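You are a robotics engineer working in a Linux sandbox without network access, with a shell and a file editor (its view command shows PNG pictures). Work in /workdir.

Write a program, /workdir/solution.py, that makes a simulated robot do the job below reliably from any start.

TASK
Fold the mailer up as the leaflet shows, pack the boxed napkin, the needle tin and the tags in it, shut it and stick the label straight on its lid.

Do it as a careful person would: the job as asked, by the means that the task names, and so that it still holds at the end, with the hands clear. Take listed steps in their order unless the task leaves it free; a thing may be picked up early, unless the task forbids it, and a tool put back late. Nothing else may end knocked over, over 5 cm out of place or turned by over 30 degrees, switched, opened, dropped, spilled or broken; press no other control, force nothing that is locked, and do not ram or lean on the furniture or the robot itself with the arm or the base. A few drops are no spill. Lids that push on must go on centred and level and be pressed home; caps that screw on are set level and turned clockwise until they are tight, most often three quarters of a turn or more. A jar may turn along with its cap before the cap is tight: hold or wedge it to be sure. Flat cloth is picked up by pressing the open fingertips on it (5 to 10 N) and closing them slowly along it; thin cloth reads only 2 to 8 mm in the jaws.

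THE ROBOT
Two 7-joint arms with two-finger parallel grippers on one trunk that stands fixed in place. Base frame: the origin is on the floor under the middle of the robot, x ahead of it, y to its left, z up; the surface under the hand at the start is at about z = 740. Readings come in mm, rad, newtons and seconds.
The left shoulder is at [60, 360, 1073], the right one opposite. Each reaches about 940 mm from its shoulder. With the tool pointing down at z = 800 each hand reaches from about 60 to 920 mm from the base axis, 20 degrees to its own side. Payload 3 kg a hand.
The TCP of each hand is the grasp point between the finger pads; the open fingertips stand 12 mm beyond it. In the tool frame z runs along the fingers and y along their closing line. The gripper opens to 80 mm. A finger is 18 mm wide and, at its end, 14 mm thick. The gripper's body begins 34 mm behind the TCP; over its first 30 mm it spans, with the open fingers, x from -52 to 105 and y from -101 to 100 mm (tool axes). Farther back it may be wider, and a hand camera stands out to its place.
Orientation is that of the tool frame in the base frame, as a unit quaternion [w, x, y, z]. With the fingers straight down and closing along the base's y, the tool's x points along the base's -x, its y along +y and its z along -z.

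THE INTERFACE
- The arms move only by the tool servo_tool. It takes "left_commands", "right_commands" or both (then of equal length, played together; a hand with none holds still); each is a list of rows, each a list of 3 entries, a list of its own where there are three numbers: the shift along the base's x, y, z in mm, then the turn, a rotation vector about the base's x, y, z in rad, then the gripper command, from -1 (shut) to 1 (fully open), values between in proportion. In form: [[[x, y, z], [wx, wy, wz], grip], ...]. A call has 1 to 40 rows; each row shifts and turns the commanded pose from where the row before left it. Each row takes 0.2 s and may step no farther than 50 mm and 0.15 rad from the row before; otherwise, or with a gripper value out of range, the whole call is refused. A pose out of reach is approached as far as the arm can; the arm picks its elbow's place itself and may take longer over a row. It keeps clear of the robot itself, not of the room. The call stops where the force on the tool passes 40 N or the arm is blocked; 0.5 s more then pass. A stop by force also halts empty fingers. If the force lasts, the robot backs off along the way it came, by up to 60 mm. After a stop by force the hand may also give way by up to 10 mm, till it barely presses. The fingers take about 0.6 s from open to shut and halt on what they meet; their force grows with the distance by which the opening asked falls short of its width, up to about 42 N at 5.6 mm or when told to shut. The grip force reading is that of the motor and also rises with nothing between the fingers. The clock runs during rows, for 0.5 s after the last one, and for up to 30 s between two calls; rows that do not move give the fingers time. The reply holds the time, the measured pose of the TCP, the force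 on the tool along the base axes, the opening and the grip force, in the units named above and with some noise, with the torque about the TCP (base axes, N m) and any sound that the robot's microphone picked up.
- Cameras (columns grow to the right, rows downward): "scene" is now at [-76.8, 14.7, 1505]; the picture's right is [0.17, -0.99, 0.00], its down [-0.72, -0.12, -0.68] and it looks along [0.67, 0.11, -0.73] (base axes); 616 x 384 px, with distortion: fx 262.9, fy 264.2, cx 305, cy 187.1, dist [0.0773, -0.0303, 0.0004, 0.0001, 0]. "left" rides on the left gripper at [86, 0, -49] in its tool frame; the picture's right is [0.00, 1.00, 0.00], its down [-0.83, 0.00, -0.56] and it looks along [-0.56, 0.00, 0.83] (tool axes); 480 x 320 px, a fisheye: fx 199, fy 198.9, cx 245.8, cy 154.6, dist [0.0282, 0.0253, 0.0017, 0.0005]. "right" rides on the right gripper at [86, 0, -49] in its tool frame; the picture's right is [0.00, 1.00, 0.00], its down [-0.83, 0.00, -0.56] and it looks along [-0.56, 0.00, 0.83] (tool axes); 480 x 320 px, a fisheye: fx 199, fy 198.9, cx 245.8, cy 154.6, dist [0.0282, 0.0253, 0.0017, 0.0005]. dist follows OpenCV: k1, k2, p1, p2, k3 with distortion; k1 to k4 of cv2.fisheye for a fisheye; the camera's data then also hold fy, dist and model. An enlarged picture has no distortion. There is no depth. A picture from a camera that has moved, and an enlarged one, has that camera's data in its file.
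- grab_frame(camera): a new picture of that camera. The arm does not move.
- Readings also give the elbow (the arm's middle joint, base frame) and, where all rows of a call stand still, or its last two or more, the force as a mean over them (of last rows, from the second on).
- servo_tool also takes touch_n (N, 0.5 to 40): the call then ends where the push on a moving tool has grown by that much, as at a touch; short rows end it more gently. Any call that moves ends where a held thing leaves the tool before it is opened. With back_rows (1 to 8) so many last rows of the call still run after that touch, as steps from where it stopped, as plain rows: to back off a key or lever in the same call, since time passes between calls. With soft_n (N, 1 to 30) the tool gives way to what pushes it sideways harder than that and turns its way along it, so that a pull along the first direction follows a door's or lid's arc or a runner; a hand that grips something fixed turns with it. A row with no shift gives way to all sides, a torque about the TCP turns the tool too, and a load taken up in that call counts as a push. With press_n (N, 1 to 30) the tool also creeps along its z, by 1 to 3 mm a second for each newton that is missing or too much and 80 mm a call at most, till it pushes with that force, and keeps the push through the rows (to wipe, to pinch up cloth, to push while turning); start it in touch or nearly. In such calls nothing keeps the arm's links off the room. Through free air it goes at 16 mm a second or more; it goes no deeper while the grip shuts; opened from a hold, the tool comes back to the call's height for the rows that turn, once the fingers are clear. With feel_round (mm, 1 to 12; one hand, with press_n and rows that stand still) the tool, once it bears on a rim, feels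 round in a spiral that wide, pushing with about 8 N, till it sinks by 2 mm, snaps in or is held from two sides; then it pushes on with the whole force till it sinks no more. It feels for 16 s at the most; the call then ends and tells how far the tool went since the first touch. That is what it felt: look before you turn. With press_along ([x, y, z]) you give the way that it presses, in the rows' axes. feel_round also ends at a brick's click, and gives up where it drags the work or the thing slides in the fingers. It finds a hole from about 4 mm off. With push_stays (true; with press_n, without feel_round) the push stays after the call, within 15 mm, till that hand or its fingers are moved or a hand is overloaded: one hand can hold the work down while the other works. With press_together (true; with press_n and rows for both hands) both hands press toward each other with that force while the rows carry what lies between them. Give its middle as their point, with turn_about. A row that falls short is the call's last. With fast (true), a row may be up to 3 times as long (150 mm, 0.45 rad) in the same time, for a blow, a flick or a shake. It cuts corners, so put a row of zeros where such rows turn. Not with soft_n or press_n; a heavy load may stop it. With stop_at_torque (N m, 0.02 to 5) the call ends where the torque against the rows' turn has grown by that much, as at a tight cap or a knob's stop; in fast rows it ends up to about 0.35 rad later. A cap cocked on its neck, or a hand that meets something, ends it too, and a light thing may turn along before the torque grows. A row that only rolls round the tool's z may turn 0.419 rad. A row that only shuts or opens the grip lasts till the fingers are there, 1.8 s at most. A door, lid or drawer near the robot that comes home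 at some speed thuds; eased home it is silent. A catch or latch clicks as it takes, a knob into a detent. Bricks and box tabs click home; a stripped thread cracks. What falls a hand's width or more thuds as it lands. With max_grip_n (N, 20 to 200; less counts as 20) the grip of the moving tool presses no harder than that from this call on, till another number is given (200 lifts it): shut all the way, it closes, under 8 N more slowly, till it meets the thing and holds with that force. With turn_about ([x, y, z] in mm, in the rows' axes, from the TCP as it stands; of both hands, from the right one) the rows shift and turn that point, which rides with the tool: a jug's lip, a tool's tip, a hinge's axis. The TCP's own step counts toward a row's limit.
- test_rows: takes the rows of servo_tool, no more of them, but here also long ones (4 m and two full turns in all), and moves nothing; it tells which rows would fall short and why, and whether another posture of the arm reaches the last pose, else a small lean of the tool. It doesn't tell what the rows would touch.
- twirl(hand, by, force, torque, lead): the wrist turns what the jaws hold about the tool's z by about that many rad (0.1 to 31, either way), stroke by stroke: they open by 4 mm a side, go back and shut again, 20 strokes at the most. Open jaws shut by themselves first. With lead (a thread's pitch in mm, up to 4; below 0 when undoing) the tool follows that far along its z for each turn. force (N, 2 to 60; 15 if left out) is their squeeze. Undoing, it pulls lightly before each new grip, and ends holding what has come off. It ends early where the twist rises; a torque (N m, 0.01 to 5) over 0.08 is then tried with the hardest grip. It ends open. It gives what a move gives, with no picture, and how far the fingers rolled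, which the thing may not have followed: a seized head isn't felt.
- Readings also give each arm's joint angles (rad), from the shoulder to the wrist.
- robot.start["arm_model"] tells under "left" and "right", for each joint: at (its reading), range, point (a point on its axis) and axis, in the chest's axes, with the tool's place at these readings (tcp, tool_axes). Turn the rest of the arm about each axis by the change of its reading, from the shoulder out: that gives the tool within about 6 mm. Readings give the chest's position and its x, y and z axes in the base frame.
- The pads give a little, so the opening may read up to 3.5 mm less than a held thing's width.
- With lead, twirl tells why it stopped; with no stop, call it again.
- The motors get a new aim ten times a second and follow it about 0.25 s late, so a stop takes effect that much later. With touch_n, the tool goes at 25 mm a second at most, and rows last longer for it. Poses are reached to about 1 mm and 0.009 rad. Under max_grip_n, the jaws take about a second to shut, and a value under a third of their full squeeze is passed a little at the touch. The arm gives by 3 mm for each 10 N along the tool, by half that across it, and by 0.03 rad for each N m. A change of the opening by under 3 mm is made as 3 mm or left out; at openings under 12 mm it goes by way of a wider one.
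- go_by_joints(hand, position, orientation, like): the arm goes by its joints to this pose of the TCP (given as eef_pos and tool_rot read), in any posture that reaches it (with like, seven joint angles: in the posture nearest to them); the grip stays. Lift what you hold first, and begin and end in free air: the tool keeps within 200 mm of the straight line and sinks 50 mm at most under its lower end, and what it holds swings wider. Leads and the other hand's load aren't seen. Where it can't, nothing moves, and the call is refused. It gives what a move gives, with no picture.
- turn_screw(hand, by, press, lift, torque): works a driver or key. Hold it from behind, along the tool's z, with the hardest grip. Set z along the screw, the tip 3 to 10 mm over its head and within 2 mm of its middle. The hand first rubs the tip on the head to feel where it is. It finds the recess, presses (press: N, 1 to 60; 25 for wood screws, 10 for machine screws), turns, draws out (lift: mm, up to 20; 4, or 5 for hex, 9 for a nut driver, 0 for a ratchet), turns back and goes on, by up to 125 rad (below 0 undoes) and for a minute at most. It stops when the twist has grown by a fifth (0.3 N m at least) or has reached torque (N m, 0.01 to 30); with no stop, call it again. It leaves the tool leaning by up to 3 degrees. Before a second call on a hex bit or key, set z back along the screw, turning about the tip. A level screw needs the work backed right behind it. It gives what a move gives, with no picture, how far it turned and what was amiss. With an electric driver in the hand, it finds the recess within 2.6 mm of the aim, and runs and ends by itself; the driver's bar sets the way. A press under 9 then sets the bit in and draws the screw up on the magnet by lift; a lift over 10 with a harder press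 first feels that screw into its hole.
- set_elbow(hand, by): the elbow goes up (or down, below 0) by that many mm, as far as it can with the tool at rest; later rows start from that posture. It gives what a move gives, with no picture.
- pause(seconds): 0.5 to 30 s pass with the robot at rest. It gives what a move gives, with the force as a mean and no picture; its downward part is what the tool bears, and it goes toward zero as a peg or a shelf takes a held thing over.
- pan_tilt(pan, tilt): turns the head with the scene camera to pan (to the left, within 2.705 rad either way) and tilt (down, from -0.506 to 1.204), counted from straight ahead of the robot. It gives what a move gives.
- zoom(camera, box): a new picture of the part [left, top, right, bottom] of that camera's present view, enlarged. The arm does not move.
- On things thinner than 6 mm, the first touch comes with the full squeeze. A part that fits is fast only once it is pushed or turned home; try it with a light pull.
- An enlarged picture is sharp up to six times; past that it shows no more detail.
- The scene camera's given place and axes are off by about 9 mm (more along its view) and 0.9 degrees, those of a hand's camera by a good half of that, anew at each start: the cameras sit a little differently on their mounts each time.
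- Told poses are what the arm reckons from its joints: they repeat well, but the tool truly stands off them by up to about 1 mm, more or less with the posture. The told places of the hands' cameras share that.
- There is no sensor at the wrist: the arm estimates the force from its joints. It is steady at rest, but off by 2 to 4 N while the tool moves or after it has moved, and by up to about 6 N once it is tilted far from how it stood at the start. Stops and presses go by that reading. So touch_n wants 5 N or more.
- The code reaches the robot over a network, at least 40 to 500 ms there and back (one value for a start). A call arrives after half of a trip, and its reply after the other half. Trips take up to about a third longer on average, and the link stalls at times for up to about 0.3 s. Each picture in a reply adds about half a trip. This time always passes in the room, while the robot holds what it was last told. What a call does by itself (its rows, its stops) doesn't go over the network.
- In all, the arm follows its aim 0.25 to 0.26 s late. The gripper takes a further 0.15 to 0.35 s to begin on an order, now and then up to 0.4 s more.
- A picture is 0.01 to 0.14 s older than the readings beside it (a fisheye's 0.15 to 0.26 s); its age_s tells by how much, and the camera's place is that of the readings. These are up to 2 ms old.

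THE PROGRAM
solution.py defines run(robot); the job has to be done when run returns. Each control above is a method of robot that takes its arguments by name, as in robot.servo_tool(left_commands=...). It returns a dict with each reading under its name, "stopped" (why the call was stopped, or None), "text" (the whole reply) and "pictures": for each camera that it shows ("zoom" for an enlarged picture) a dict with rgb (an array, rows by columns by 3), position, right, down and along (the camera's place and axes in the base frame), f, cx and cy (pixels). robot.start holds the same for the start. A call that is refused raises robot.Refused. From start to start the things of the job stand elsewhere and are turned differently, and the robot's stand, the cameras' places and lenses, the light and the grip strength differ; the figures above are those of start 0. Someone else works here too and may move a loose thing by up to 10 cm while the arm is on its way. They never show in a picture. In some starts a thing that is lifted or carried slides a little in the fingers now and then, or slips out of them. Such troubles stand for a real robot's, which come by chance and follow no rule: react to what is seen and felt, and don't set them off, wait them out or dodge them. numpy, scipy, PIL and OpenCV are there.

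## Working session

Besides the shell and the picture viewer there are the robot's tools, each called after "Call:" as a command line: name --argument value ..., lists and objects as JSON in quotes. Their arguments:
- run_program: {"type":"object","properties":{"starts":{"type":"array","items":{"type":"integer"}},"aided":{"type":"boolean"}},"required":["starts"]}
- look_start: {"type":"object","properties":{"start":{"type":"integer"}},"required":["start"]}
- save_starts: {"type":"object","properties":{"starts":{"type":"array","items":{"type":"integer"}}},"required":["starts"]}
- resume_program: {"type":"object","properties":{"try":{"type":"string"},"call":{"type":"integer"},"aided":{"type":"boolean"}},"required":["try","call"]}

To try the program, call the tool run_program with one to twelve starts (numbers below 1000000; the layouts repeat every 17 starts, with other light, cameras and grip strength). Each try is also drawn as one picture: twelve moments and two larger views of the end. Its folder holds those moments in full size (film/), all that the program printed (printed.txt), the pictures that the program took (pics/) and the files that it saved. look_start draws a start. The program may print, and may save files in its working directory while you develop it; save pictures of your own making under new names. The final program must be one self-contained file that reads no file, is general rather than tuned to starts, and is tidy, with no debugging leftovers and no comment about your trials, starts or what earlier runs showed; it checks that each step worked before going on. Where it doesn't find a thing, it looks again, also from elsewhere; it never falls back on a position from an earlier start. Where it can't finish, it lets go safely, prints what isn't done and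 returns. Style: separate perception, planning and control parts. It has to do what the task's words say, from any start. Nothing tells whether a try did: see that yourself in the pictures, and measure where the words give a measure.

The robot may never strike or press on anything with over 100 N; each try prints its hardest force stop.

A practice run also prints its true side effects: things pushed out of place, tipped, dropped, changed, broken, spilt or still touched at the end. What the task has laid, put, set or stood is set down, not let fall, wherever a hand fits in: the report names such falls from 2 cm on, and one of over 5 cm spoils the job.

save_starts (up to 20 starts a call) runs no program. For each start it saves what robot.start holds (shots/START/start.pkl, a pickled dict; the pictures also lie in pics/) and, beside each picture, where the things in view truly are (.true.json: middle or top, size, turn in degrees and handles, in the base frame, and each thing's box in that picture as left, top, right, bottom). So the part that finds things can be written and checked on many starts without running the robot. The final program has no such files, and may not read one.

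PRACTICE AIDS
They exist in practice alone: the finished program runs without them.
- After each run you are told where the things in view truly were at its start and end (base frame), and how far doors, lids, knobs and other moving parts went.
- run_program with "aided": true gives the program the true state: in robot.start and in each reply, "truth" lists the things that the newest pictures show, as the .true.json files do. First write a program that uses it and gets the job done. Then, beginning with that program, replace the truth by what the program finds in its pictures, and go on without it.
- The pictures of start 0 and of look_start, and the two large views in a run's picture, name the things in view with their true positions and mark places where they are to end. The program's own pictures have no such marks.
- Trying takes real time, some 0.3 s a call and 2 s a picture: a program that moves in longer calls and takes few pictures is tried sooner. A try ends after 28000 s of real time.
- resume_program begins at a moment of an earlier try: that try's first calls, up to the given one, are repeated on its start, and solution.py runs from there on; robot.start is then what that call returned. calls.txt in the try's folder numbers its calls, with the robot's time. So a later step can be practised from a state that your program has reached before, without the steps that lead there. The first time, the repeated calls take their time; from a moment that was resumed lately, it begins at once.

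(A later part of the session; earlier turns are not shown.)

```bash
cd /workdir && cat src/p4_moves.py
```

```text
# =============================================================================
# Planning: the ways of the hands round the card, in the mailer's frame
# =============================================================================

SIDES = {"left": -1, "right": 1}
OTHER = {"left": "right", "right": "left"}


class Task(NamedTuple):
    """A piece of work: where the mailer best lies for it, the hands' key poses and the spots that need the table."""

    nominal: Frame
    poses: list
    borne: list = ()


def between(points, count):
    """Evenly spaced points along each leg of a polyline, without its start."""
    points = np.array(points, float)
    return [a + (b - a) * k / count for a, b in zip(points, points[1:]) for k in range(1, count + 1)]


class Flap:
    """Fingertip poses round a flap that lies flat, by the angle to which it is lifted about its crease."""

    def __init__(self, crease, heading, length, width):
        self.crease, self.axes = np.array([*crease, 0.0]), rz(heading + 90)
        self.heading, self.length, self.width = heading, length, width
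        self.outward = -self.axes[:, 1]

    def pose(self, inward, height, lean, part=(-FINGER_HALF, 0, TIP[2])):
        return touching(self.crease + self.axes @ (0, inward, height), self.axes @ tool(0, 0, -lean), self.width, part)

    def shifted(self, inward):
        return Flap((self.crease - inward * self.outward)[:2], self.heading, self.length, self.width)

    def _edge(self, angle):
        return -self.length * cos(angle) - 1.5 * sin(angle), 1.5 - 1.5 * cos(angle) + self.length * sin(angle)

    def at_edge(self, angle, push, height):
        """The fingertips' side against the flap's edge."""
        inward, up = self._edge(angle)
        return self.pose(inward + push, up + height, -1.5)

    def off_edge(self, angle):
        return self.pose(-(self.length + 8) * cos(angle), (self.length + 8) * sin(angle), -1.5)

    def under(self, angle, lean, push):
        """The fingers reaching down past the edge, which slides on them."""
        inward, up = self._edge(angle)
        return self.pose(inward + push + 18 * sin(lean), max(up - 18 * cos(lean), 1 + 17.4 * sin(lean)), lean)

    def on_face(self, angle, radius, lean):
        """The fingertips against the flap's outer face."""
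        off = 1.5 + FINGER_HALF * abs(sin(angle + lean))
        return self.pose(-radius * cos(angle) - off * sin(angle), 1.5 + radius * sin(angle) - off * cos(angle), lean, TIP)


class Crease(NamedTuple):
    """How one hand folds a flap past its place, so that it springs back to rest, while the other holds the card."""

    panel: str
    hand: str
    flap: Flap
    hold: Pose
    end: float
    rest: float
    radius: float
    leans: tuple

    def ready(self):
        return {self.hand: self.flap.at_edge(0, -9, 0), OTHER[self.hand]: self.hold}

    def sweep(self):
        return [self.flap.under(angle, self.leans[0], push) for angle, push in [(20, -6)] + [(a, 0.5) for a in range(20, 77, 5)]]

    def over(self):
        return [self.flap.on_face(angle, np.interp(angle, (80, 130), (self.flap.length - 18, self.radius)),
                                  np.interp(angle, (80, 125), self.leans))
                for angle in np.linspace(80, self.end, int((self.end - 80) / 7) + 2)]

    def pressed(self, beyond, depth):
        return self.flap.on_face(self.end + beyond, self.radius, self.leans[1]).raised(-depth)

    def release(self):
        return [self.flap.on_face(angle, self.radius + 2, self.leans[1])
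                for angle in np.linspace(self.end - 20, self.rest - 18, 5)]

    def task(self, nominal):
        poses = [(self.hand, pose) for pose in (self.ready()[self.hand], self.sweep()[-1], self.over()[-1])]
        spots = [pose.position + pose.axes @ (0, side * (pose.width / 2 + 7), 12)
                 for pose in self.ready().values() for side in (-1, 1)]
        return Task(nominal, poses + [(OTHER[self.hand], self.hold)], spots)


def holding(x, y, axes, width):
    return standing((x, y, Mailer.CARD), axes, width)


CREASES = {crease.panel: crease for crease in (
    Crease("left inner", "left", Flap((-158, 0), 180, 65.5, 44), holding(55, 0, tool(90, 25), 50), 170, 90, 42, (0, 0)),
    Crease("right inner", "right", Flap((158, 0), 0, 65.5, 44), holding(-15, 0, tool(-90, -8), 50), 170, 90, 42, (0, 20)),
    Crease("right wing", "right", Flap((77, 175), 0, 56.4, 2), holding(-45, 175, tool(-90, -25), 40), 170, 95, 38, (0, 25)),
    Crease("left wing", "left", Flap((-77, 175), 180, 56.4, 2), holding(45, 175, tool(90, 25), 2), 170, 95, 38, (0, 25)),
    Crease("tuck", "left", Flap((0, 216.4), 90, 60, 44), holding(0, 138, tool(0, 0, -25), 50), 122, 67, 40, (22, 25)),
    Crease("front", "right", Flap((0, -51.5), -90, 65, 44), holding(0, 38, tool(-180, 0, 25), 50), 150, 88, 46, (22, 28)))}
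FRONT_STOP = Flap((-25, -51.5), -90, 65, 44)


def in_corner(sx, sy, axes, slack=3.0):
    """Shut fingers on the table in the notch between an ear and an outer wall of the flat blank."""
    face = grid(np.linspace(-FINGER_HALF, FINGER_HALF, 5), np.linspace(-14, 14, 5), [TIP[2]]) @ axes.T
    floor = face[:, 2].min()
    extent = (face[face[:, 2] < floor + 2, :2] * (sx, sy)).min(0)
    return Pose(np.array([*((np.array([132.4, 52.5]) + slack - extent) * (sx, sy)), -floor]), axes, 0.0)


def on_inner_wall(hand, lean=0.0, width=0.0):
    """A pinch on the upright inner wall of the hand's side, while the outer wall lies flat."""
    side = SIDES[hand]
    return touching((side * (159.5 + 34.5 * sin(lean)), 0, 1.5 + 34.5 * cos(lean) - lean / 3), tool(0, side * lean), width)


def handles(folds):
    """The hands and open poses by which the mailer can be held, as far as it is folded."""
    if folds.get("left outer"):
        return [(hand, touching((0, -51.5, 53), tool(spin), 24.0)) for hand in HANDS for spin in (-90, 90)]
    return [(hand, on_inner_wall(hand, width=50.0)) for hand in HANDS if folds.get(hand + " inner")]


def on_wing(back, lid, x=-77.0, height=22.0, width=0.0, spin=-180):
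    """A pinch on a folded wing, which steers the lid and the back wall by their angles."""
    hinge = np.array([x, 51.5 + 65 * cos(back), 1.5 + 65 * sin(back)])
    return Pose(hinge + rx(back + lid) @ (0, 50, height), rx(back + lid) @ tool(spin), width)


def wing_path(*angles):
    return [on_wing(back, lid) for back, lid in between(angles, 6)]


class Ear:
    """One finger wipes an ear of an upright wall inward, and then presses it onto that wall."""

    RADIUS = 32.0

    def __init__(self, hand, end):
        self.sx, self.sy = SIDES[hand], 1 if end == "back" else -1
        self.panel, self.wall, self.wall_rest = f"{hand} {end} ear", end, 69 if end == "back" else 76
        self.width = 62.0 if end == "back" else 32.0
        self.crease = np.array([self.sx * 85, self.sy * 51.5, 38])

    def _point(self, angle, radius, off):
        return self.crease + (self.sx, self.sy, 0) * (rz(-angle) @ (radius, off, 0))

    def wipe(self, angle, off=1.5, width=None):
        width = width or (self.width if self.sy > 0 else 16.0)
        return touching(self._point(angle, self.RADIUS, off - width / 2), tool(self.sx * self.sy * (90 - angle)), width)

    def press(self, angle):
        radius = self.RADIUS - np.interp(angle, (90, 130, 172), (FINGER_HALF, 4, 2))
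        point = self._point(angle, radius, 1.5) - (self.sx * self.width / 2, self.sy * FINGER_HALF, 0)
        return touching(point, tool(), self.width)

    def ready(self):
        return self.wipe(0, 50, 76)

    def close_in(self):
        return [self.wipe(0, off, max(width, self.width)) for off, width in ((42, 68), (34, 62), (26, 46), (18, 32))] \
            + [self.wipe(0, 10), self.wipe(0)]

    def quarter(self):
        return [self.wipe(angle) for angle in range(10, 91, 10)]

    def over(self):
        return [self.press(90)] + [self.press(angle) for angle in range(90, 180, 8)] + [self.press(176).shifted(y=self.sy * 7)]

    def release(self):
        return [self.press(angle) for angle in range(170, 89, -20)]


class Side:
    """Raising an outer wall, rolling its inner wall in over the ears and pressing the tab home."""

    def __init__(self, hand):
        self.side = SIDES[hand]

    def lift(self, angle, lean, width=0.0, reach=36.0):
        """A pinch on the inner wall, with the outer wall at the angle."""
        x, z = 88.2 + 72.1 * cos(angle) - reach * sin(lean), 1.5 + 72.1 * sin(angle) + reach * cos(lean)
        return touching((self.side * x, 22, z), tool(0, -self.side * lean), width)

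    def outer_finger(self, x, z, width, lean=0.0):
        return touching((self.side * x, 6, z), tool(0, self.side * lean), width, (0, -self.side * width / 2, TIP[2]))

    def palm(self, z, lean, width=15.0):
        return touching((self.side * 84, 6, z), tool(0, self.side * lean), width, (0, 0, -34))

    def front_hold(self, angle=91.0, width=0.0):
        """The other hand's pinch on the front wall."""
        tilt = rx(90 - angle)
        return touching((0, -51.5, 1.5) + tilt @ (-self.side * 48, 0, 44.5), tilt @ tool(self.side * 90, -self.side * 34), width)

    def raising(self):
        return [self.lift(angle, min(0, (40 - angle) * 0.6)) for angle in range(8, 89, 8)]

    def _inner_finger(self, x, z):
        return self.outer_finger(x + FINGER_THICK + 62, z, 62)

    def behind(self):
        return [self._inner_finger(165, 140), self._inner_finger(165, 98)]

    def rolling(self):
        return [self._inner_finger(x, z) for x, z in ((110, 100), (60, 100), (42, 92), (32, 78))]

    def straddling(self):
        return [self.outer_finger(31 + FINGER_THICK + width, z, width) for z, width in ((60, 62), (50, 52), (40, 46), (29, 45))]

    def regaining(self):
        """Straddling a wall that has been rolled in before and has sprung back."""
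        return [self.outer_finger(*way) for way in ((200, 120, 62, 35), (200, 38, 62, 35), (91, 45, 62, 35),
                                                    (91, 42, 56, 18), (90, 29, 45, 2))]

    def squeezing(self):
        return [self.outer_finger(90, 29, width, 2) for width in (45, 40, 35, 30, 25, 20, 15, 15, 15)]


def round_lid(angle, radius, edge, lean=0.0):
    """A corner of the shut fingers about the lid's hinge: angle 0 is straight back, edge 1 the corner toward the back."""
    return touching((0, 51.5 + radius * cos(angle), 66.5 + radius * sin(angle)), tool(-90, 0, lean), 0.0,
                    (0, FINGER_THICK * edge, TIP[2]))


def on_lid(z):
    """The hand's flank on the lid's front, with the fingers before the box."""
    return touching((0, -56, z), tool(-90, 0, -2), 0.0, (0, 25, -34))


LID_LIFTING = [round_lid(angle, radius, -1) for angle, radius in ((16, 150), (18, 125), (23, 106))]
LID_FOLDING = [round_lid(angle, np.interp(angle, (23, 90, 140), (106, 104, 103)), np.interp(angle, (75, 125), (-1, 1)))
               for angle in np.linspace(23, 160, 22)[1:]]
LID_RETURN = [round_lid(angle, 105, 1) for angle in (150, 135, 120, 105)] + [round_lid(105, 150, 1)]
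LID_TUCKING = [round_lid(angle, radius, 1, lean) for angle, radius, lean in (
    (112, 150, 0), (116, 120, 0), (122, 100, 0), (128, 90, 0), (140, 90, 0), (150, 90, 0), (160, 90, -5),
    (170, 90, -10), (177, 91, -10), (178, 106, -6))]
WALL_HOLD = touching((89.7, 0, 68), tool(90, 35), 66.0, (-1, 0, TIP[2]))


class Grip(NamedTuple):
    """A way to take an item, in its own frame: where along it, the hand's spin, and its lean about the closing line."""

    item: Block
    offset: float
    spin: float
    lean: float = 0.0

    DEPTH = 6.0

    @property
    def span(self):
        return self.item.width if self.spin % 180 else self.item.length

    def at(self, height, width):
        return touching((self.offset, 0, height + FINGER_HALF * abs(sin(self.lean)) / 2), tool(self.spin) @ ry(self.lean), width)

    def around(self, room=20.0):
        return self.at(max(self.item.bottom + self.DEPTH, BOARD_TOP + 2.5), self.span + room)

    def in_box(self, level, turned):
        """Over the stack of items. The hand's body has to stay above the walls."""
        grip = self._replace(offset=-self.offset, spin=self.spin + 180) if turned else self
        return grip.at(max(24, Mailer.CARD + level * ITEM_HEIGHT + self.DEPTH + 1), 0.0)


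def grips(item, offsets, leans=(0,)):
    if item.length > 80:
        return [Grip(item, *way) for way in itertools.product(offsets, (-90, 90), leans)]
    return [Grip(item, 0, *way) for way in itertools.product((-90, 90, 0, 180), leans)]


class Shift(NamedTuple):
    """A way to move an item to a better spot: the hand's first and last pose in its frame, and whether it grips."""

    cost: float
    start: Pose
    end: Pose
    gripped: bool
    goal: Frame


def pushing(item, heading, distance, spin, lean_along, lean_across):
    """Shut fingers behind an item, and where they have pushed it by the distance."""
    behind = (item.width if heading % 180 else item.length) / 2 + FINGER_THICK
    axes = rz(heading) @ tool(spin, lean_along, lean_across)
    height = BOARD_TOP + 2.5 + np.abs(axes[2, :2]) @ (FINGER_HALF, FINGER_THICK)
    return [touching(rz(heading) @ (x - behind, 0, height), axes, 0.0) for x in (-10, distance)]


LABEL_PLACE = np.array([20.0, 1.5, LID_TOP])
LABEL_WATCH = touching(LABEL_PLACE + (0, 105, 175), tool(90, -30, 15), 0.0, CAMERA)


class LabelGrip(NamedTuple):
    """A nearly level hand that pinches a label's free end and bends it upward.

    The hand comes askew by the slant, and the middle of its pads is at x and y on the label.
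    """

    slant: float
    x: float
    y: float = -30.0

    @property
    def slope(self):
        return np.interp(abs(self.slant), (0, 25, 45, 60), (30, 33, 40, 46))

    @property
    def hang(self):
        return self.slope + 7 * cos(self.slope)

    def _at(self, point, width):
        axes = max((rx(-self.slope) @ rz(self.slant) @ tool(spin, 0, -90) for spin in (90, -90)),
                   key=lambda axes: axes[2, 0])
        return touching(point + np.array([self.x, 0, 0]), axes, width, (0, 0, 5))

    def at_feeder(self, y, z, width=0.0):
        return self._at((0, self.y + y, FEEDER_TOP + z), width)

    def taking(self):
        return [self.at_feeder(*way) for way in ((-40, 130, 36), (-35, 4, 36), (0, 3, 36), (10, 130))]

    def _round_far_edge(self, angle, chord):
        return LABEL_PLACE + (0, LABEL_LENGTH / 2 - 1, 0) + rx(-angle) @ (0, chord * (self.y - LABEL_LENGTH / 2), 0)

    def held(self, height):
        """The pose with the label's far edge at the height over its place."""
        return self._at(self._round_far_edge(self.hang, 1.0), 0.0).raised(height)

    def held_plane(self, height):
        """The middle and the axes of the label in that pose."""
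        axes = rx(-self.hang)
        return self._round_far_edge(self.hang, 1.0) + (0, 0, height) - self.y * axes[:, 1], axes

    def landing(self):
        """The pads circle the far edge, so that the label settles on the lid from there."""
        return [self._at(self._round_far_edge(angle, chord), 0.0)
                for angle, chord in zip(np.linspace(self.hang, 19, 5), np.linspace(1, 0.95, 5))]

    def loosed(self, width, back=0.0):
        """The last pose of the landing, with the upper finger raised."""
        return self.landing()[-1].opened(width).shifted(*rx(-self.slope) @ (0, 0, width / 2) - (0, back, 0))

    def laying(self):
        return [self.held(110), self.landing()[-1], self.loosed(12, 55)]

    def slipped(self, label):
        """The grip, given the frame in which the label shows in its plane."""
        x, y, _ = label.to_local(BASE.to_base((self.x, self.y, 0)))
        return LabelGrip(self.slant - label.yaw, x, y)

    def pin(self, z):
        """The other hand's fingertips on the label's far end."""
        return standing(LABEL_PLACE + (0, 28, z), rz(self.slant) @ tool(0, 0, 38))


def dabs():
    """Presses all over the label, in its own frame. The lid gives a little toward its front."""
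    return [touching((x, y, LID_TOP + z), tool(), 0.0) for y in (30, 15, 0, -15, -30) for x in (-12, 12)
            for z in (3, y / 25 - 6, y / 25 - 6, y / 25 - 6, 3)]


def crease_task(nominal, *panels):
    tasks = [CREASES[panel].task(nominal) for panel in panels]
    return Task(nominal, sum((task.poses for task in tasks), []), sum((task.borne for task in tasks), []))


def back_task():
    front = CREASES["front"].task(Frame(500, 220, -35))
    wing = [("left", on_wing(*angles)) for angles in ((0, 0), (65, -72), (160, -145))]
    return front._replace(poses=front.poses + wing + [("right", FRONT_STOP.pose(-14, 12, 30))])


def ears_task(hand):
    poses = [(hand, pose) for ear in (Ear(hand, "back"), Ear(hand, "front"))
             for pose in (ear.ready(), ear.wipe(90), ear.press(176))]
    nominal = Frame(500, 215, -65) if hand == "right" else Frame(500, 230, -105)
    return Task(nominal, poses + [(OTHER[hand], on_inner_wall(OTHER[hand], 12))], [(0, 0, 0)])


def side_task(hand):
    side = Side(hand)
    poses = [(hand, pose) for pose in (side.lift(0, 0, 50), side.raising()[-1], side.behind()[-1], side.palm(55, -9))]
    return Task(Frame(530, 210, -90), poses + [(OTHER[hand], side.front_hold(82, 50))], grid((-88, 88), (-35,), (0,)))


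def box_task(label_grip):
    """Packing, shutting and labelling. The box is turned so that the hand with the label can come to it."""
    poses = [("left", pose) for pose in (LID_LIFTING[0], LID_TUCKING[-2], on_lid(63), label_grip.pin(0))]
    poses += [("right", WALL_HOLD), ("right", touching((20, 0, 24), tool(90), 55))]
    yaw = -90 + np.clip(label_grip.slant, -30, 15) - label_grip.slant
    return Task(Frame(540, 200, yaw), poses, grid((-88, 88), (-45,), (0,)))
```

```bash
cd /workdir && cat L.sh; ./L.sh 089_start10 right_inner_wall 45 210; echo; ./L.sh 089_start0 left_side 62 210
```

```text
#!/bin/sh
# L.sh run from_step [n lines] [width]
awk -v s="$2" '$0 ~ "==== begin "s {p=1} p' /workdir/runs/$1*/log.txt | grep -v '^  swing' | sed -e 's/  */ /g' | head -${3:-60} | cut -c1-${4:-190}
==== begin right_inner_wall
 hover:1481 t123 l at(-262,0,175) lag(-1,0,0) F(1,0,0) w44 r at(128,-1,179) lag(-1,0,0) F(-3,-1,-1) w50 | lt12 li88
 hover:1487 t127 r at(241,0,175) lag(0,0,0) F(0,-1,-1) w44 l at(-6,0,176) lag(0,0,0) F(2,1,-1) w50 | li88
 SEE see:1551 2 (488,202,-90) sup 344 mis 0.01 err[-0.6 0.1] yaw-0.1 li95/88
 approach:1495 t130 r at(242,0,35) lag(1,0,0) F(-1,-1,1) w44 l at(-6,1,39) lag(0,1,0) F(1,-1,1) w50 | li88
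 SEE see:1551 2 (487,201,-90) sup 168 mis 0.01 err[-1.8 1.2] yaw-0.3 li90/88
 approach:1497 t133 r at(242,0,10) lag(0,0,0) F(-1,-2,2) w44 l at(-6,0,15) lag(0,0,1) F(1,-1,0) w50 | 
 bear_down:1645 t134 l at(-7,0,7) lag(0,0,0) F(1,-1,-1) w50 | 
 bear_down:1647 t136 l at(-6,0,4) lag(1,2,6) F(1,0,13) w50 | 
 bear_down:1650 t137 l at(-6,0,4) lag(1,3,9) F(1,1,18) w50 | 
 touch_table:1631 t138 r at(241,1,4) lag(0,1,1) F(0,-2,0) w44 | 
 touch_table:1632 t139 r at(240,1,1) lag(0,1,3) F(2,-3,6) w43 | 
 touch_table:1638 t140 r at(241,0,3) lag(0,0,0) F(-1,-2,-1) w44 | 
 _feel_edge:1730 t142 r at(236,1,2) lag(0,1,0) F(1,-2,1) w44 | 
 _feel_edge:1732 t144 r at(230,0,2) lag(1,0,0) F(3,-1,0) w44 | 
 _feel_edge:1732 t145 r at(230,0,2) lag(3,0,0) F(7,0,2) w44 | 
 _lift:1744 t146 r at(230,0,2) lag(5,0,0) F(10,-1,2) w44 | 
 ! _lift:1745 ['stopped in row 3 (left hand): the force on the tool passed its limit at 40 N (the readings are from after the stop); the commanded pose is now the mea']
 STOP _lift:1745 stopped in row 3 (left hand): the force on the tool passed its limit a
 _lift:1745 t152 r at(218,0,32) lag(0,0,0) F(-2,-1,0) w44 | 
 _lift:1747 t154 r at(239,0,7) lag(1,0,-1) F(1,-1,2) w44 | 
 _lift:1749 t156 r at(234,0,1) lag(0,0,0) F(1,-1,2) w44 | 
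 _lift:1744 t158 r at(228,0,1) lag(3,0,0) F(7,0,2) w44 | 
 _lift:1745 t161 r at(206,0,52) lag(1,0,0) F(4,-3,-1) w44 | ro2 rt31 ri16
 _lift:1747 t163 r at(238,0,8) lag(0,0,0) F(-3,-2,2) w44 | rt10
 _lift:1750 t166 r at(183,1,48) lag(0,1,1) F(3,1,4) w43 | rt30 ri43
 LIKE _lift:1751 right inner 75 true 43 {0: -9705, 75: 0}
 _fold_over:1759 t171 r at(117,1,12) lag(-1,1,0) F(-2,-2,6) w44 | rt128 ri52
 _single:1772 t179 r at(180,-1,40) lag(-1,-1,0) F(-2,-1,0) w44 | rt74 ri28
 confirm:1608 t181 l at(-7,-3,177) lag(0,0,0) F(1,1,1) w50 r at(182,0,177) lag(0,0,-1) F(-3,-1,0) w44 | li88 rt74 ri28
 LIKE confirm:1611 right inner 90 true 28 {90: 0, 0: -4617}
== right_inner_wall t183.3 r222 (488,202,-90) li88 rt74 ri28 
==== begin wings
 hover:1481 t185 l at(-87,-3,176) lag(0,0,0) F(2,-1,1) w50 r at(261,1,178) lag(0,1,0) F(-5,-1,0) w44 | lt11 li88 rt74 ri28
 hover:1487 t191 l at(-160,0,176) lag(0,0,0) F(2,0,-1) w50 | lt11 li88
 SEE see:1551 1 (488,204,-90) sup 203 mis 0.01 err[-2.4 -1. ] yaw-0.5 li97/88
 approach:1495 t194 l at(-159,0,106) lag(0,0,0) F(1,-1,2) w50 | lt11 li88
 SEE see:1551 1 (487,204,-90) sup 163 mis 0.04 err[-2.2 -0.2] yaw-0.3 li97/88
 approach:1497 t196 l at(-159,0,82) lag(0,0,1) F(0,0,1) w50 | lt11 li88
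 take_hold:1692 t197 l at(-160,0,36) lag(0,0,0) F(0,2,0) w50 | lt11 li88
 pinch:1653 t199 l at(-159,0,36) lag(0,0,0) F(0,1,0) w3 | lt8 li82
 slide:1686 t201 l at(-173,-11,36) lag(1,0,0) F(2,0,2) w3 | lt9 li81
 let_go:1658 t204 l at(-159,0,36) lag(1,0,0) F(2,0,2) w50 | lt9 li81
 let_go:1659 t205 l at(-159,0,81) lag(0,0,0) F(0,0,1) w50 | lt9 li81
 hover:1475 t206 l at(-159,0,175) lag(1,0,0) F(1,0,-1) w50 | lt9 li81

==== begin left_side
 hover:1481 t749 l at(-148,-41,174) lag(-1,0,-1) F(1,-3,-1) w32 r at(237,21,175) lag(0,0,0) F(-1,1,1) w40 | F74 lt4 li86 lfe91 lbe88 rt2 ri88 rbe89
 hover:1487 t754 l at(-159,0,175) lag(0,0,0) F(1,-2,-1) w50 | F74 B66 L-86 lt4 li86 lfe91 lbe88 lw90 rfe97
 SEE see:1551 1 (504,234,-106) sup 167 mis 0.03 err[0.4 3.4] yaw1.0 li89/86 lw94/90 F76/74 B67/66 L-87/-86 lfe83/91 lbe92/88 rfe95/97
 approach:1495 t758 l at(-159,0,106) lag(0,0,0) F(0,-3,-1) w50 | F74 B66 L-86 lt4 li86 lfe91 lbe88 lw90 rfe97
 SEE see:1551 1 (504,234,-106) sup 106 mis 0.06 err[0.4 3.7] yaw1.0 li89/86 lw90/90 F76/74 B66/66 L-86/-86 lfe82/91 lbe95/88 rfe92/97
 approach:1497 t761 l at(-159,0,81) lag(0,0,0) F(-1,-3,0) w50 | F74 B66 L-86 lt4 li86 lfe91 lbe88 lw90 rfe97
 take_hold:1692 t762 l at(-159,0,36) lag(0,0,0) F(2,-3,0) w50 | F74 B66 L-86 lt4 li86 lfe91 lbe88 lw90 rfe97
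 pinch:1653 t764 l at(-159,0,36) lag(0,0,0) F(2,-3,0) w3 | F74 B66 L-86 lt4 li86 lfe91 lbe88 lw90 rfe97
 slide:1686 t766 l at(-138,-12,36) lag(-1,0,0) F(-1,-2,-1) w3 | F74 B67 L-86 lt5 li86 lfe91 lbe88 lw90 rfe97
 let_go:1658 t769 l at(-160,0,36) lag(-1,0,0) F(-1,-2,-1) w50 | F74 B67 L-86 lt5 li86 lfe91 lbe88 lw90 rfe97
 let_go:1659 t770 l at(-160,-1,81) lag(0,-1,0) F(2,-3,-3) w50 | F74 B67 L-86 lt5 li86 lfe91 lbe88 lw90 rfe97
 hover:1475 t772 l at(-159,0,175) lag(0,0,0) F(-1,-3,-2) w50 | F74 B67 L-86 T67 lt5 li86 lfe91 lbe88 lw90
 hover:1487 t777 l at(-160,22,175) lag(0,0,0) F(0,-3,-1) w50 r at(82,-68,187) lag(0,0,0) F(2,-1,0) w50 | F74 lt5 li86 lfe91 lbe88 lw90 ri88 rfe97 rbe89
 SEE see:1551 2 (529,210,-91) sup 346 mis 0.02 err[0.4 2.8] yaw0.5 li93/86 ri91/88 lw94/90 F76/74 lfe87/91 lbe93/88 rfe104/97 rbe92/89
 approach:1495 t781 l at(-160,22,122) lag(0,0,0) F(-1,-3,0) w50 r at(81,-68,119) lag(0,0,0) F(1,0,0) w50 | F74 lt5 li86 lfe91 lbe88 ri88 rfe97 rbe89
 SEE see:1551 2 (530,210,-90) sup 226 mis 0.07 err[0.3 2.5] yaw0.3 li99/86 ri90/88 F77/74 lfe89/91 lbe93/88 rfe95/97 rbe92/89
 approach:1497 t784 l at(-160,22,98) lag(0,0,0) F(-1,-2,0) w50 r at(82,-68,95) lag(0,0,0) F(1,-1,0) w50 | F74 lt5 li86 lfe91 lbe88 ri88 rfe97 rbe89
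 _side:1904 t786 r at(49,-59,45) lag(1,0,0) F(1,1,-1) w50 | F74 lt5 li86 lfe91 lbe88 ri88 rfe97 rbe89
 _side:1905 t788 r at(48,-51,47) lag(0,0,1) F(2,0,-1) w3 | F91 lt5 li86 lfe91 lbe87 ri88 rfe97 rbe89
 pinch:1653 t790 r at(48,-51,46) lag(0,0,0) F(0,-1,1) w3 | F91 lt5 li86 lfe91 lbe87 ri88 rfe97 rbe89
 _side:1907 t791 r at(48,-51,46) lag(0,0,3) F(0,-1,6) w3 | F91 lt5 li86 lfe91 lbe87 ri88 rfe97 rbe89
 _draw_back_wall:1867 t794 l at(-73,133,66) lag(0,1,0) F(0,-1,-1) w50 | F91 B69 L-85 T66 lbe87 lw90 ri88 rfe97 rbe89
 pinch:1653 t796 l at(-73,132,66) lag(0,0,-1) F(0,-2,-2) w3 | F91 B69 L-86 T66 lbe87 lw90 ri88 rfe97 rbe89
 _draw_back_wall:1869 t800 l at(-73,105,71) lag(0,2,2) F(-2,2,2) w3 | F91 B93 L-110 T66 lbe87 lw90 ri88 rfe97 rbe89
 _side:1911 t801 l at(-73,113,70) lag(0,0,1) F(-1,-3,4) w3 | F91 B86 L-104 T66 lbe87 lw90 ri88 rfe97 rbe89
 let_go:1658 t804 l at(-73,113,70) lag(0,0,2) F(1,-4,-1) w40 | F91 B81 L-91 T66 lbe87 lw91 ri88 rfe97 rbe89
 let_go:1659 t805 l at(-74,128,110) lag(-1,0,-1) F(1,-3,-2) w40 | F91 B80 L-90 T66 lw91 rt2 ri88 rfe97 rbe89
 _side:1913 t806 l at(-74,129,142) lag(-1,0,-1) F(1,-1,-3) w40 | F91 B80 L-90 T66 lw91 rt2 ri88 rfe97 rbe89
 _raise_wall:1874 t810 l at(-160,22,36) lag(0,0,-1) F(0,-3,0) w50 | F91 B80 lt5 li86 lfe91 lbe87 rfe97 rbe89
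 pinch:1653 t812 l at(-159,22,37) lag(1,0,-1) F(3,-3,-1) w3 | F91 B80 lt5 li84 lfe91 lbe87 rfe97 rbe89
 _raise_wall:1876 t815 l at(-149,22,74) lag(0,0,-2) F(0,-3,-4) w3 | F91 lo29 lt4 li56 lfe91 lbe87 lw91 rfe97 rbe89
 _raise_wall:1877 t819 l at(-108,23,104) lag(0,1,-1) F(-2,-4,-2) w3 | F91 lo84 lt2 li-25 lfe91 lbe88 lw91 rfe97 rbe89
 _raise_wall:1879 t830 l at(-131,23,95) lag(0,1,-1) F(2,-5,-2) w3 | F91 lo51 lt6 li31 lfe91 lbe88 lw91 rfe97 rbe89
 _raise_wall:1880 t833 l at(-131,22,144) lag(0,0,-1) F(0,-2,-2) w40 | F91 B80 lt6 li16 lbe88 rt2 ri88 rfe97 rbe89
 _raise_wall:1881 t835 l at(-210,6,97) lag(0,0,-1) F(0,-3,0) w62 | F91 B80 lo46 lt6 li16 rt2 ri88 rfe97 rbe89
 _raise_wall:1882 t841 l at(-77,8,77) lag(0,2,-1) F(-1,-3,1) w62 | F91 B80 lo90 lt12 li75 lfe91 lbe90 rfe97 rbe89
 _raise_wall:1883 t845 l at(-67,7,28) lag(1,1,-1) F(0,-3,0) w45 | F91 B80 lo89 lt13 li127 lfe91 lbe89 rfe97 rbe89
 ! _side:1919 ['stopped in row 9 (left hand): the held thing left the tool; the commanded pose is now the measured one']
 STOP _side:1919 stopped in row 9 (left hand): the held thing left the tool; the comman
 _side:1919 t852 l at(-83,6,29) lag(0,0,0) F(2,-2,0) w15 | F91 B80 lo90 lt51 li122 lfe90 lbe90 rfe97 rbe89
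 let_go:1658 t854 r at(47,-50,46) lag(-1,0,3) F(1,0,-1) w40 | F90 B80 lo90 lt49 li121 lfe90 lbe90 rfe97 rbe89
 let_go:1659 t856 r at(74,-49,80) lag(1,1,0) F(1,0,-3) w40 | F90 B80 lo90 lt49 li121 lfe90 lbe90 ri88 rfe97 rbe89
 _side:1922 t859 r at(135,61,160) lag(0,1,0) F(1,2,0) w49 | F90 B80 L-88 lo90 lt48 li122 lfe90 lbe90 lw91 rw96
 _draw_back_wall:1867 t862 r at(73,115,82) lag(0,0,0) F(0,3,1) w49 | F90 B80 L-88 T66 lo90 lt48 li122 lfe90 lbe90 rw96
 pinch:1653 t864 r at(74,115,81) lag(1,1,-1) F(3,3,0) w3 | F90 B80 L-88 T66 lo90 lt48 li122 lfe90 lbe90 rw90
 _draw_back_wall:1869 t866 r at(75,105,84) lag(2,3,0) F(4,7,-1) w3 | B80 L-89 T66 lo90 lt48 li122 lfe90 lbe90 rbe89 rw91
 ! _press_tab:1889 ['stopped in row 15 (left hand): the held thing left the tool; the commanded pose is now the measured one']
 STOP _press_tab:1889 stopped in row 15 (left hand): the held thing left the tool; the comma
 _press_tab:1889 t876 l at(-90,7,24) lag(2,1,4) F(3,-3,11) w16 | B85 L-93 T66 lo90 lt70 li107 lfe90 lbe90 rbe89 rw89
 _press_tab:1893 t877 l at(-90,7,24) lag(1,1,7) F(2,-5,19) w15 | B85 L-93 T66 lo90 lt70 li107 lfe90 lbe90 rbe89 rw89
 _press_tab:1893 t878 l at(-90,8,23) lag(1,2,10) F(1,-8,27) w15 | B85 L-93 T66 lo90 lt70 li107 lfe90 lbe90 rbe89 rw89
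 _press_tab:1893 t880 l at(-90,8,23) lag(1,2,13) F(0,-8,34) w15 | B85 L-93 T66 lo90 lt70 li107 lfe90 lbe90 rbe89 rw89
 _press_tab:1894 t882 l at(-88,6,24) lag(0,0,0) F(2,-4,2) w15 | B85 L-92 T66 lo90 lt69 li107 lfe90 lbe89 rbe89 rw89
 _press_tab:1889 t887 l at(-93,7,24) lag(2,1,4) F(6,-5,9) w15 | B84 L-92 T66 lo90 lt69 li109 lfe90 lbe90 rbe89 rw89
 _press_tab:1893 t888 l at(-92,7,24) lag(2,1,6) F(4,-6,16) w15 | B84 L-92 T66 lo90 lt70 li109 lfe90 lbe90 rbe89 rw89
 _press_tab:1893 t889 l at(-92,7,23) lag(2,1,9) F(4,-9,24) w15 | B84 L-92 T66 lo90 lt70 li109 lfe90 lbe90 rbe89 rw89
 _press_tab:1893 t891 l at(-92,7,23) lag(2,1,12) F(2,-11,30) w15 | B84 L-92 T66 lo90 lt70 li109 lfe90 lbe90 rbe89 rw89
 _press_tab:1894 t893 l at(-88,6,24) lag(0,0,0) F(1,-2,-1) w15 | B84 L-92 T66 lo90 lt68 li107 lfe90 lbe89 rbe89 rw89
 _press_tab:1889 t897 l at(-88,6,24) lag(1,0,4) F(1,-2,8) w15 | B85 L-93 T66 lo90 lt70 li105 lfe90 lbe90 rbe89 rw90
 _press_tab:1893 t898 l at(-88,7,23) lag(1,0,7) F(1,-5,16) w16 | B85 L-92 T66 lo90 lt70 li105 lfe90 lbe90 rbe89 rw89
 _press_tab:1893 t899 l at(-88,7,23) lag(1,1,10) F(0,-8,23) w15 | B85 L-92 T66 lo90 lt70 li105 lfe90 lbe90 rbe89 rw89
```

```bash
cd /workdir && ./L.sh 089_start0 left_side 150 200 | tail -n +63 | grep -v "hover\|SEE\|LIKE" | cut -c1-170 | head -60
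```

```text
 _press_tab:1893 t901 l at(-88,7,23) lag(1,1,13) F(-1,-11,31) w15 | B85 L-93 T66 lo90 lt70 li105 lfe90 lbe90 rbe89 rw89
 _press_tab:1894 t903 l at(-88,6,24) lag(0,0,0) F(0,-3,0) w15 | B84 L-92 T66 lo90 lt69 li107 lfe90 lbe89 rbe89 rw89
 _press_tab:1897 t907 l at(-90,5,24) lag(0,-1,0) F(-1,-2,-1) w15 | B83 L-91 T66 lo90 lt69 li108 lfe90 lbe90 rbe89 rw89
 _side:1926 t910 l at(-88,6,105) lag(-1,0,1) F(-2,-3,0) w26 | L-85 T66 lo52 lt40 li62 lfe89 lbe88 lw93 rbe89 rw89
 let_go:1658 t912 r at(73,102,83) lag(0,0,0) F(1,1,1) w40 | L-85 T66 lo51 lt40 li62 lfe89 lbe88 lw93 rbe89 rw89
 let_go:1659 t913 r at(73,109,128) lag(0,0,0) F(-1,1,0) w40 | B77 L-85 T66 lo51 lt40 li62 lfe89 lbe88 lw93 rw89
 confirm:1608 t914 l at(-88,6,175) lag(-1,0,0) F(-1,-3,-2) w26 r at(73,109,176) lag(0,0,0) F(-1,1,0) w40 | L-85 T66 lo51 lt40 li62 lfe89 lbe88 lw93 rbe89 rw89
 TROUBLE ('the left outer is not folded',) ['perform:2220', 'left_side:1934', '_side:1930', 'confirm:1612'] F90 B77 L-85 T66 lo51 lt40 li62 lfe89 lbe88 lw93 rt2 ri88 rfe9
 withdraw:1664 t918 l at(-88,5,176) lag(0,0,0) F(-1,-4,-1) w26 r at(73,109,176) lag(0,0,0) F(0,1,1) w40 | L-85 T66 lo51 lt40 li62 lfe89 lbe88 lw93 rbe89 rw89
 approach:1495 t941 l at(-160,22,123) lag(0,0,0) F(1,-1,-1) w50 r at(81,-68,120) lag(0,0,0) F(1,-1,0) w50 | F90 lo51 lt40 li62 lfe89 lbe88 lw93 ri87 rfe97 rbe89
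 approach:1497 t945 l at(-160,22,97) lag(0,0,0) F(-1,-3,0) w50 r at(81,-69,94) lag(0,-1,0) F(1,-1,0) w50 | F90 lo51 lt40 li62 lfe89 lbe88 ri87 rfe97 rbe89
 _side:1904 t946 r at(48,-60,45) lag(0,0,0) F(2,0,0) w50 | F90 lo51 lt40 li62 lfe89 lbe88 ri87 rfe97 rbe89
 _side:1905 t948 r at(48,-51,46) lag(0,0,0) F(1,-1,-1) w3 | F90 lo51 lt40 li62 lfe89 lbe88 ri87 rfe97 rbe89
 pinch:1653 t950 r at(48,-51,46) lag(0,0,0) F(1,-1,-1) w3 | F90 lo51 lt40 li62 lfe89 lbe88 ri87 rfe97 rbe89
 _side:1907 t951 r at(48,-51,45) lag(0,0,2) F(-1,-2,4) w3 | F91 lo51 lt40 li62 lfe89 lbe88 ri87 rfe97 rbe89
 _side:1918 t963 l at(-68,5,30) lag(0,-1,0) F(-2,-2,-1) w45 | F91 B76 lo88 lt50 li89 lfe90 lbe89 rfe97 rbe89
 ! _side:1919 ['stopped in row 8 (left hand): the held thing left the tool; the commanded pose is now the measured one']
 STOP _side:1919 stopped in row 8 (left hand): the held thing left the tool; the comman
 _side:1919 t969 l at(-82,6,30) lag(0,0,0) F(0,-3,0) w14 | F91 B77 lo90 lt52 li120 lfe90 lbe90 rfe97 rbe89
 let_go:1658 t972 r at(48,-50,45) lag(0,1,2) F(1,1,0) w40 | F90 B77 lo90 lt52 li120 lfe90 lbe90 rfe97 rbe89
 let_go:1659 t973 r at(73,-50,80) lag(0,0,0) F(-2,-1,-2) w40 | F90 B77 lo90 lt52 li120 lfe90 lbe90 rfe97 rbe89
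 _side:1922 t977 r at(135,59,160) lag(0,-1,0) F(1,1,1) w49 | F90 B78 L-84 lo90 lt53 li120 lfe90 lbe90 lw93 rw89
 _draw_back_wall:1867 t979 r at(73,114,82) lag(0,-1,0) F(1,2,0) w49 | B78 L-84 T66 lo90 lt53 li119 lfe90 lbe90 rbe89 rw89
 pinch:1653 t982 r at(74,115,81) lag(1,0,-1) F(4,3,1) w3 | F90 B78 L-85 lo90 lt53 li119 lfe90 lbe90 rbe89 rw90
 _draw_back_wall:1869 t984 r at(75,102,83) lag(2,0,-1) F(3,4,0) w3 | F90 B88 L-94 lo90 lt54 li118 lfe90 lbe90 rbe89 rw90
 _press_tab:1889 t989 l at(-90,8,24) lag(1,1,4) F(4,-2,8) w14 | B87 L-94 T66 lo90 lt70 li108 lfe90 lbe90 rbe89 rw89
 _press_tab:1893 t990 l at(-90,8,24) lag(1,2,7) F(2,-4,14) w14 | B87 L-94 T66 lo90 lt70 li108 lfe90 lbe90 rbe89 rw89
 _press_tab:1893 t991 l at(-90,8,24) lag(1,2,10) F(1,-8,24) w14 | B87 L-94 T66 lo90 lt70 li108 lfe90 lbe90 rbe89 rw89
 _press_tab:1893 t993 l at(-90,8,24) lag(1,2,13) F(-1,-8,32) w14 | B88 L-94 T66 lo90 lt70 li108 lfe90 lbe90 rbe89 rw89
 _press_tab:1894 t995 l at(-89,6,24) lag(-1,0,0) F(0,-2,0) w13 | B87 L-93 T66 lo90 lt68 li109 lfe90 lbe90 rbe89 rw89
 _press_tab:1889 t1000 l at(-93,7,23) lag(1,1,3) F(3,-3,6) w14 | B86 L-93 T66 lo90 lt72 li108 lfe90 lbe90 rbe89 rw89
 ! _press_tab:1893 ['heard: click']
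 _press_tab:1893 t1001 l at(-93,7,23) lag(1,1,6) F(2,-2,11) w14 | B86 L-93 T66 lo90 lt80 li100 lfe90 lbe90 rbe89 rw89
 _press_tab:1893 t1002 l at(-93,7,22) lag(1,1,8) F(1,-4,16) w14 | B87 L-93 T66 lo90 lt88 li92 lfe90 lbe89 rbe89 rw89
 _press_tab:1894 t1004 l at(-89,7,25) lag(-1,1,1) F(0,-1,-1) w13 | B88 L-94 T66 lo90 lt89 li90 lfe89 lbe89 rbe89 rw90
 _press_tab:1897 t1009 l at(-90,6,25) lag(-1,0,0) F(1,-2,0) w13 | B88 L-94 T66 lo90 lt94 li86 lfe90 lbe89 rbe89 rw90
 _side:1926 t1011 l at(-88,6,105) lag(-1,0,1) F(-1,-3,0) w26 | L-92 T66 lo90 lt93 li86 lfe89 lbe89 lw93 rbe89 rw90
 let_go:1658 t1013 r at(73,101,83) lag(0,-1,-1) F(0,1,-1) w40 | L-90 T66 lo90 lt93 li86 lfe90 lbe89 lw93 rbe89 rw90
 let_go:1659 t1015 r at(74,108,128) lag(1,-1,0) F(0,2,-1) w40 | B89 L-90 T66 lo90 lt93 li86 lfe90 lbe89 lw93 rw90
 confirm:1608 t1016 l at(-88,6,176) lag(-1,0,0) F(-2,-2,-1) w26 r at(73,108,175) lag(0,0,-1) F(0,2,0) w40 | L-90 T66 lo90 lt93 li86 lfe90 lbe89 lw93 rbe89 rw90
 TROUBLE ('the left top is not folded',) ['perform:2222', 'confirm:1612'] F90 B89 L-90 T66 lo90 lt93 li86 lfe90 lbe89 lw93 rt2 ri87 rfe97 rbe89 rw90
 withdraw:1664 t1021 l at(-89,6,177) lag(-1,0,1) F(-1,-3,-2) w26 r at(74,107,175) lag(0,-1,-1) F(0,1,0) w40 | L-90 T66 lo90 lt93 li86 lfe90 lbe89 lw93 rbe89 rw90
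 approach:1495 t1045 l at(-160,22,123) lag(0,0,0) F(1,-3,1) w50 r at(82,-68,119) lag(0,0,0) F(2,-1,1) w50 | F90 lo90 lt93 li86 lfe90 lbe89 lw93 ri87 rfe97 rbe89
 approach:1497 t1048 l at(-160,22,98) lag(0,0,0) F(-1,-3,0) w50 r at(82,-68,94) lag(0,0,0) F(0,0,1) w50 | F90 lo90 lt93 li86 lfe90 lbe89 lw93 ri87 rfe97 rbe89
 _side:1904 t1049 r at(48,-60,46) lag(0,0,0) F(1,0,0) w50 | F90 lo90 lt93 li86 lfe90 lbe89 lw93 rfe97 rbe89
 _side:1905 t1052 r at(48,-51,46) lag(0,0,0) F(0,-1,0) w3 | F91 B89 lo90 lt93 li86 lfe90 lbe89 rfe97 rbe89
 pinch:1653 t1053 r at(48,-51,46) lag(0,0,0) F(0,-1,0) w3 | F91 B89 lo90 lt93 li86 lfe90 lbe89 rfe97 rbe89
 _side:1907 t1054 r at(48,-51,46) lag(0,0,3) F(-1,-2,7) w3 | F91 B89 lo90 lt93 li86 lfe90 lbe89 rfe97 rbe89
 _side:1918 t1065 l at(-69,7,30) lag(-1,1,0) F(0,-2,-1) w45 | F91 B89 lo90 lt93 li87 lfe90 lbe89 rfe97 rbe89
 _side:1919 t1068 l at(-83,7,30) lag(-1,1,1) F(0,-3,-1) w16 | F91 B89 lo90 lt92 li88 lfe90 lbe89 rfe97 rbe89
 _press_tab:1889 t1073 l at(-90,7,22) lag(1,1,2) F(5,-5,2) w16 | F90 B89 lo90 lt93 li88 lfe90 lbe89 rfe97 rbe89
 _press_tab:1893 t1074 l at(-90,7,22) lag(1,1,5) F(4,-7,10) w16 | F90 B89 lo90 lt94 li87 lfe90 lbe89 rfe97 rbe89
 _press_tab:1893 t1076 l at(-90,8,21) lag(1,1,8) F(6,-10,18) w16 | F90 B89 lo90 lt95 li86 lfe90 lbe89 rfe97 rbe89
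 _press_tab:1893 t1077 l at(-90,8,21) lag(1,2,11) F(5,-13,26) w16 | F90 B89 lo90 lt95 li86 lfe90 lbe89 rfe97 rbe89
 _press_tab:1893 t1078 l at(-90,8,21) lag(1,2,14) F(3,-14,31) w16 | F90 B89 lo90 lt95 li85 lfe90 lbe90 rfe97 rbe89
 _press_tab:1894 t1081 l at(-88,7,25) lag(0,1,1) F(1,-3,-3) w16 | F90 B89 lo90 lt93 li87 lfe90 lbe89 rfe97 rbe89
 ! _press_tab:1889 ['the left forearm leant on something, up to 8 N']
 _press_tab:1889 t1086 l at(-92,7,22) lag(3,1,2) F(9,-4,0) w17 | F90 B88 lo90 lt91 li89 lfe89 lbe89 rfe97 rbe89
 ! _press_tab:1893 ['the left forearm leant on something, up to 12 N']
 _press_tab:1893 t1087 l at(-92,7,22) lag(3,1,5) F(6,-6,9) w16 | F90 B88 lo90 lt91 li89 lfe89 lbe89 rfe97 rbe89
```

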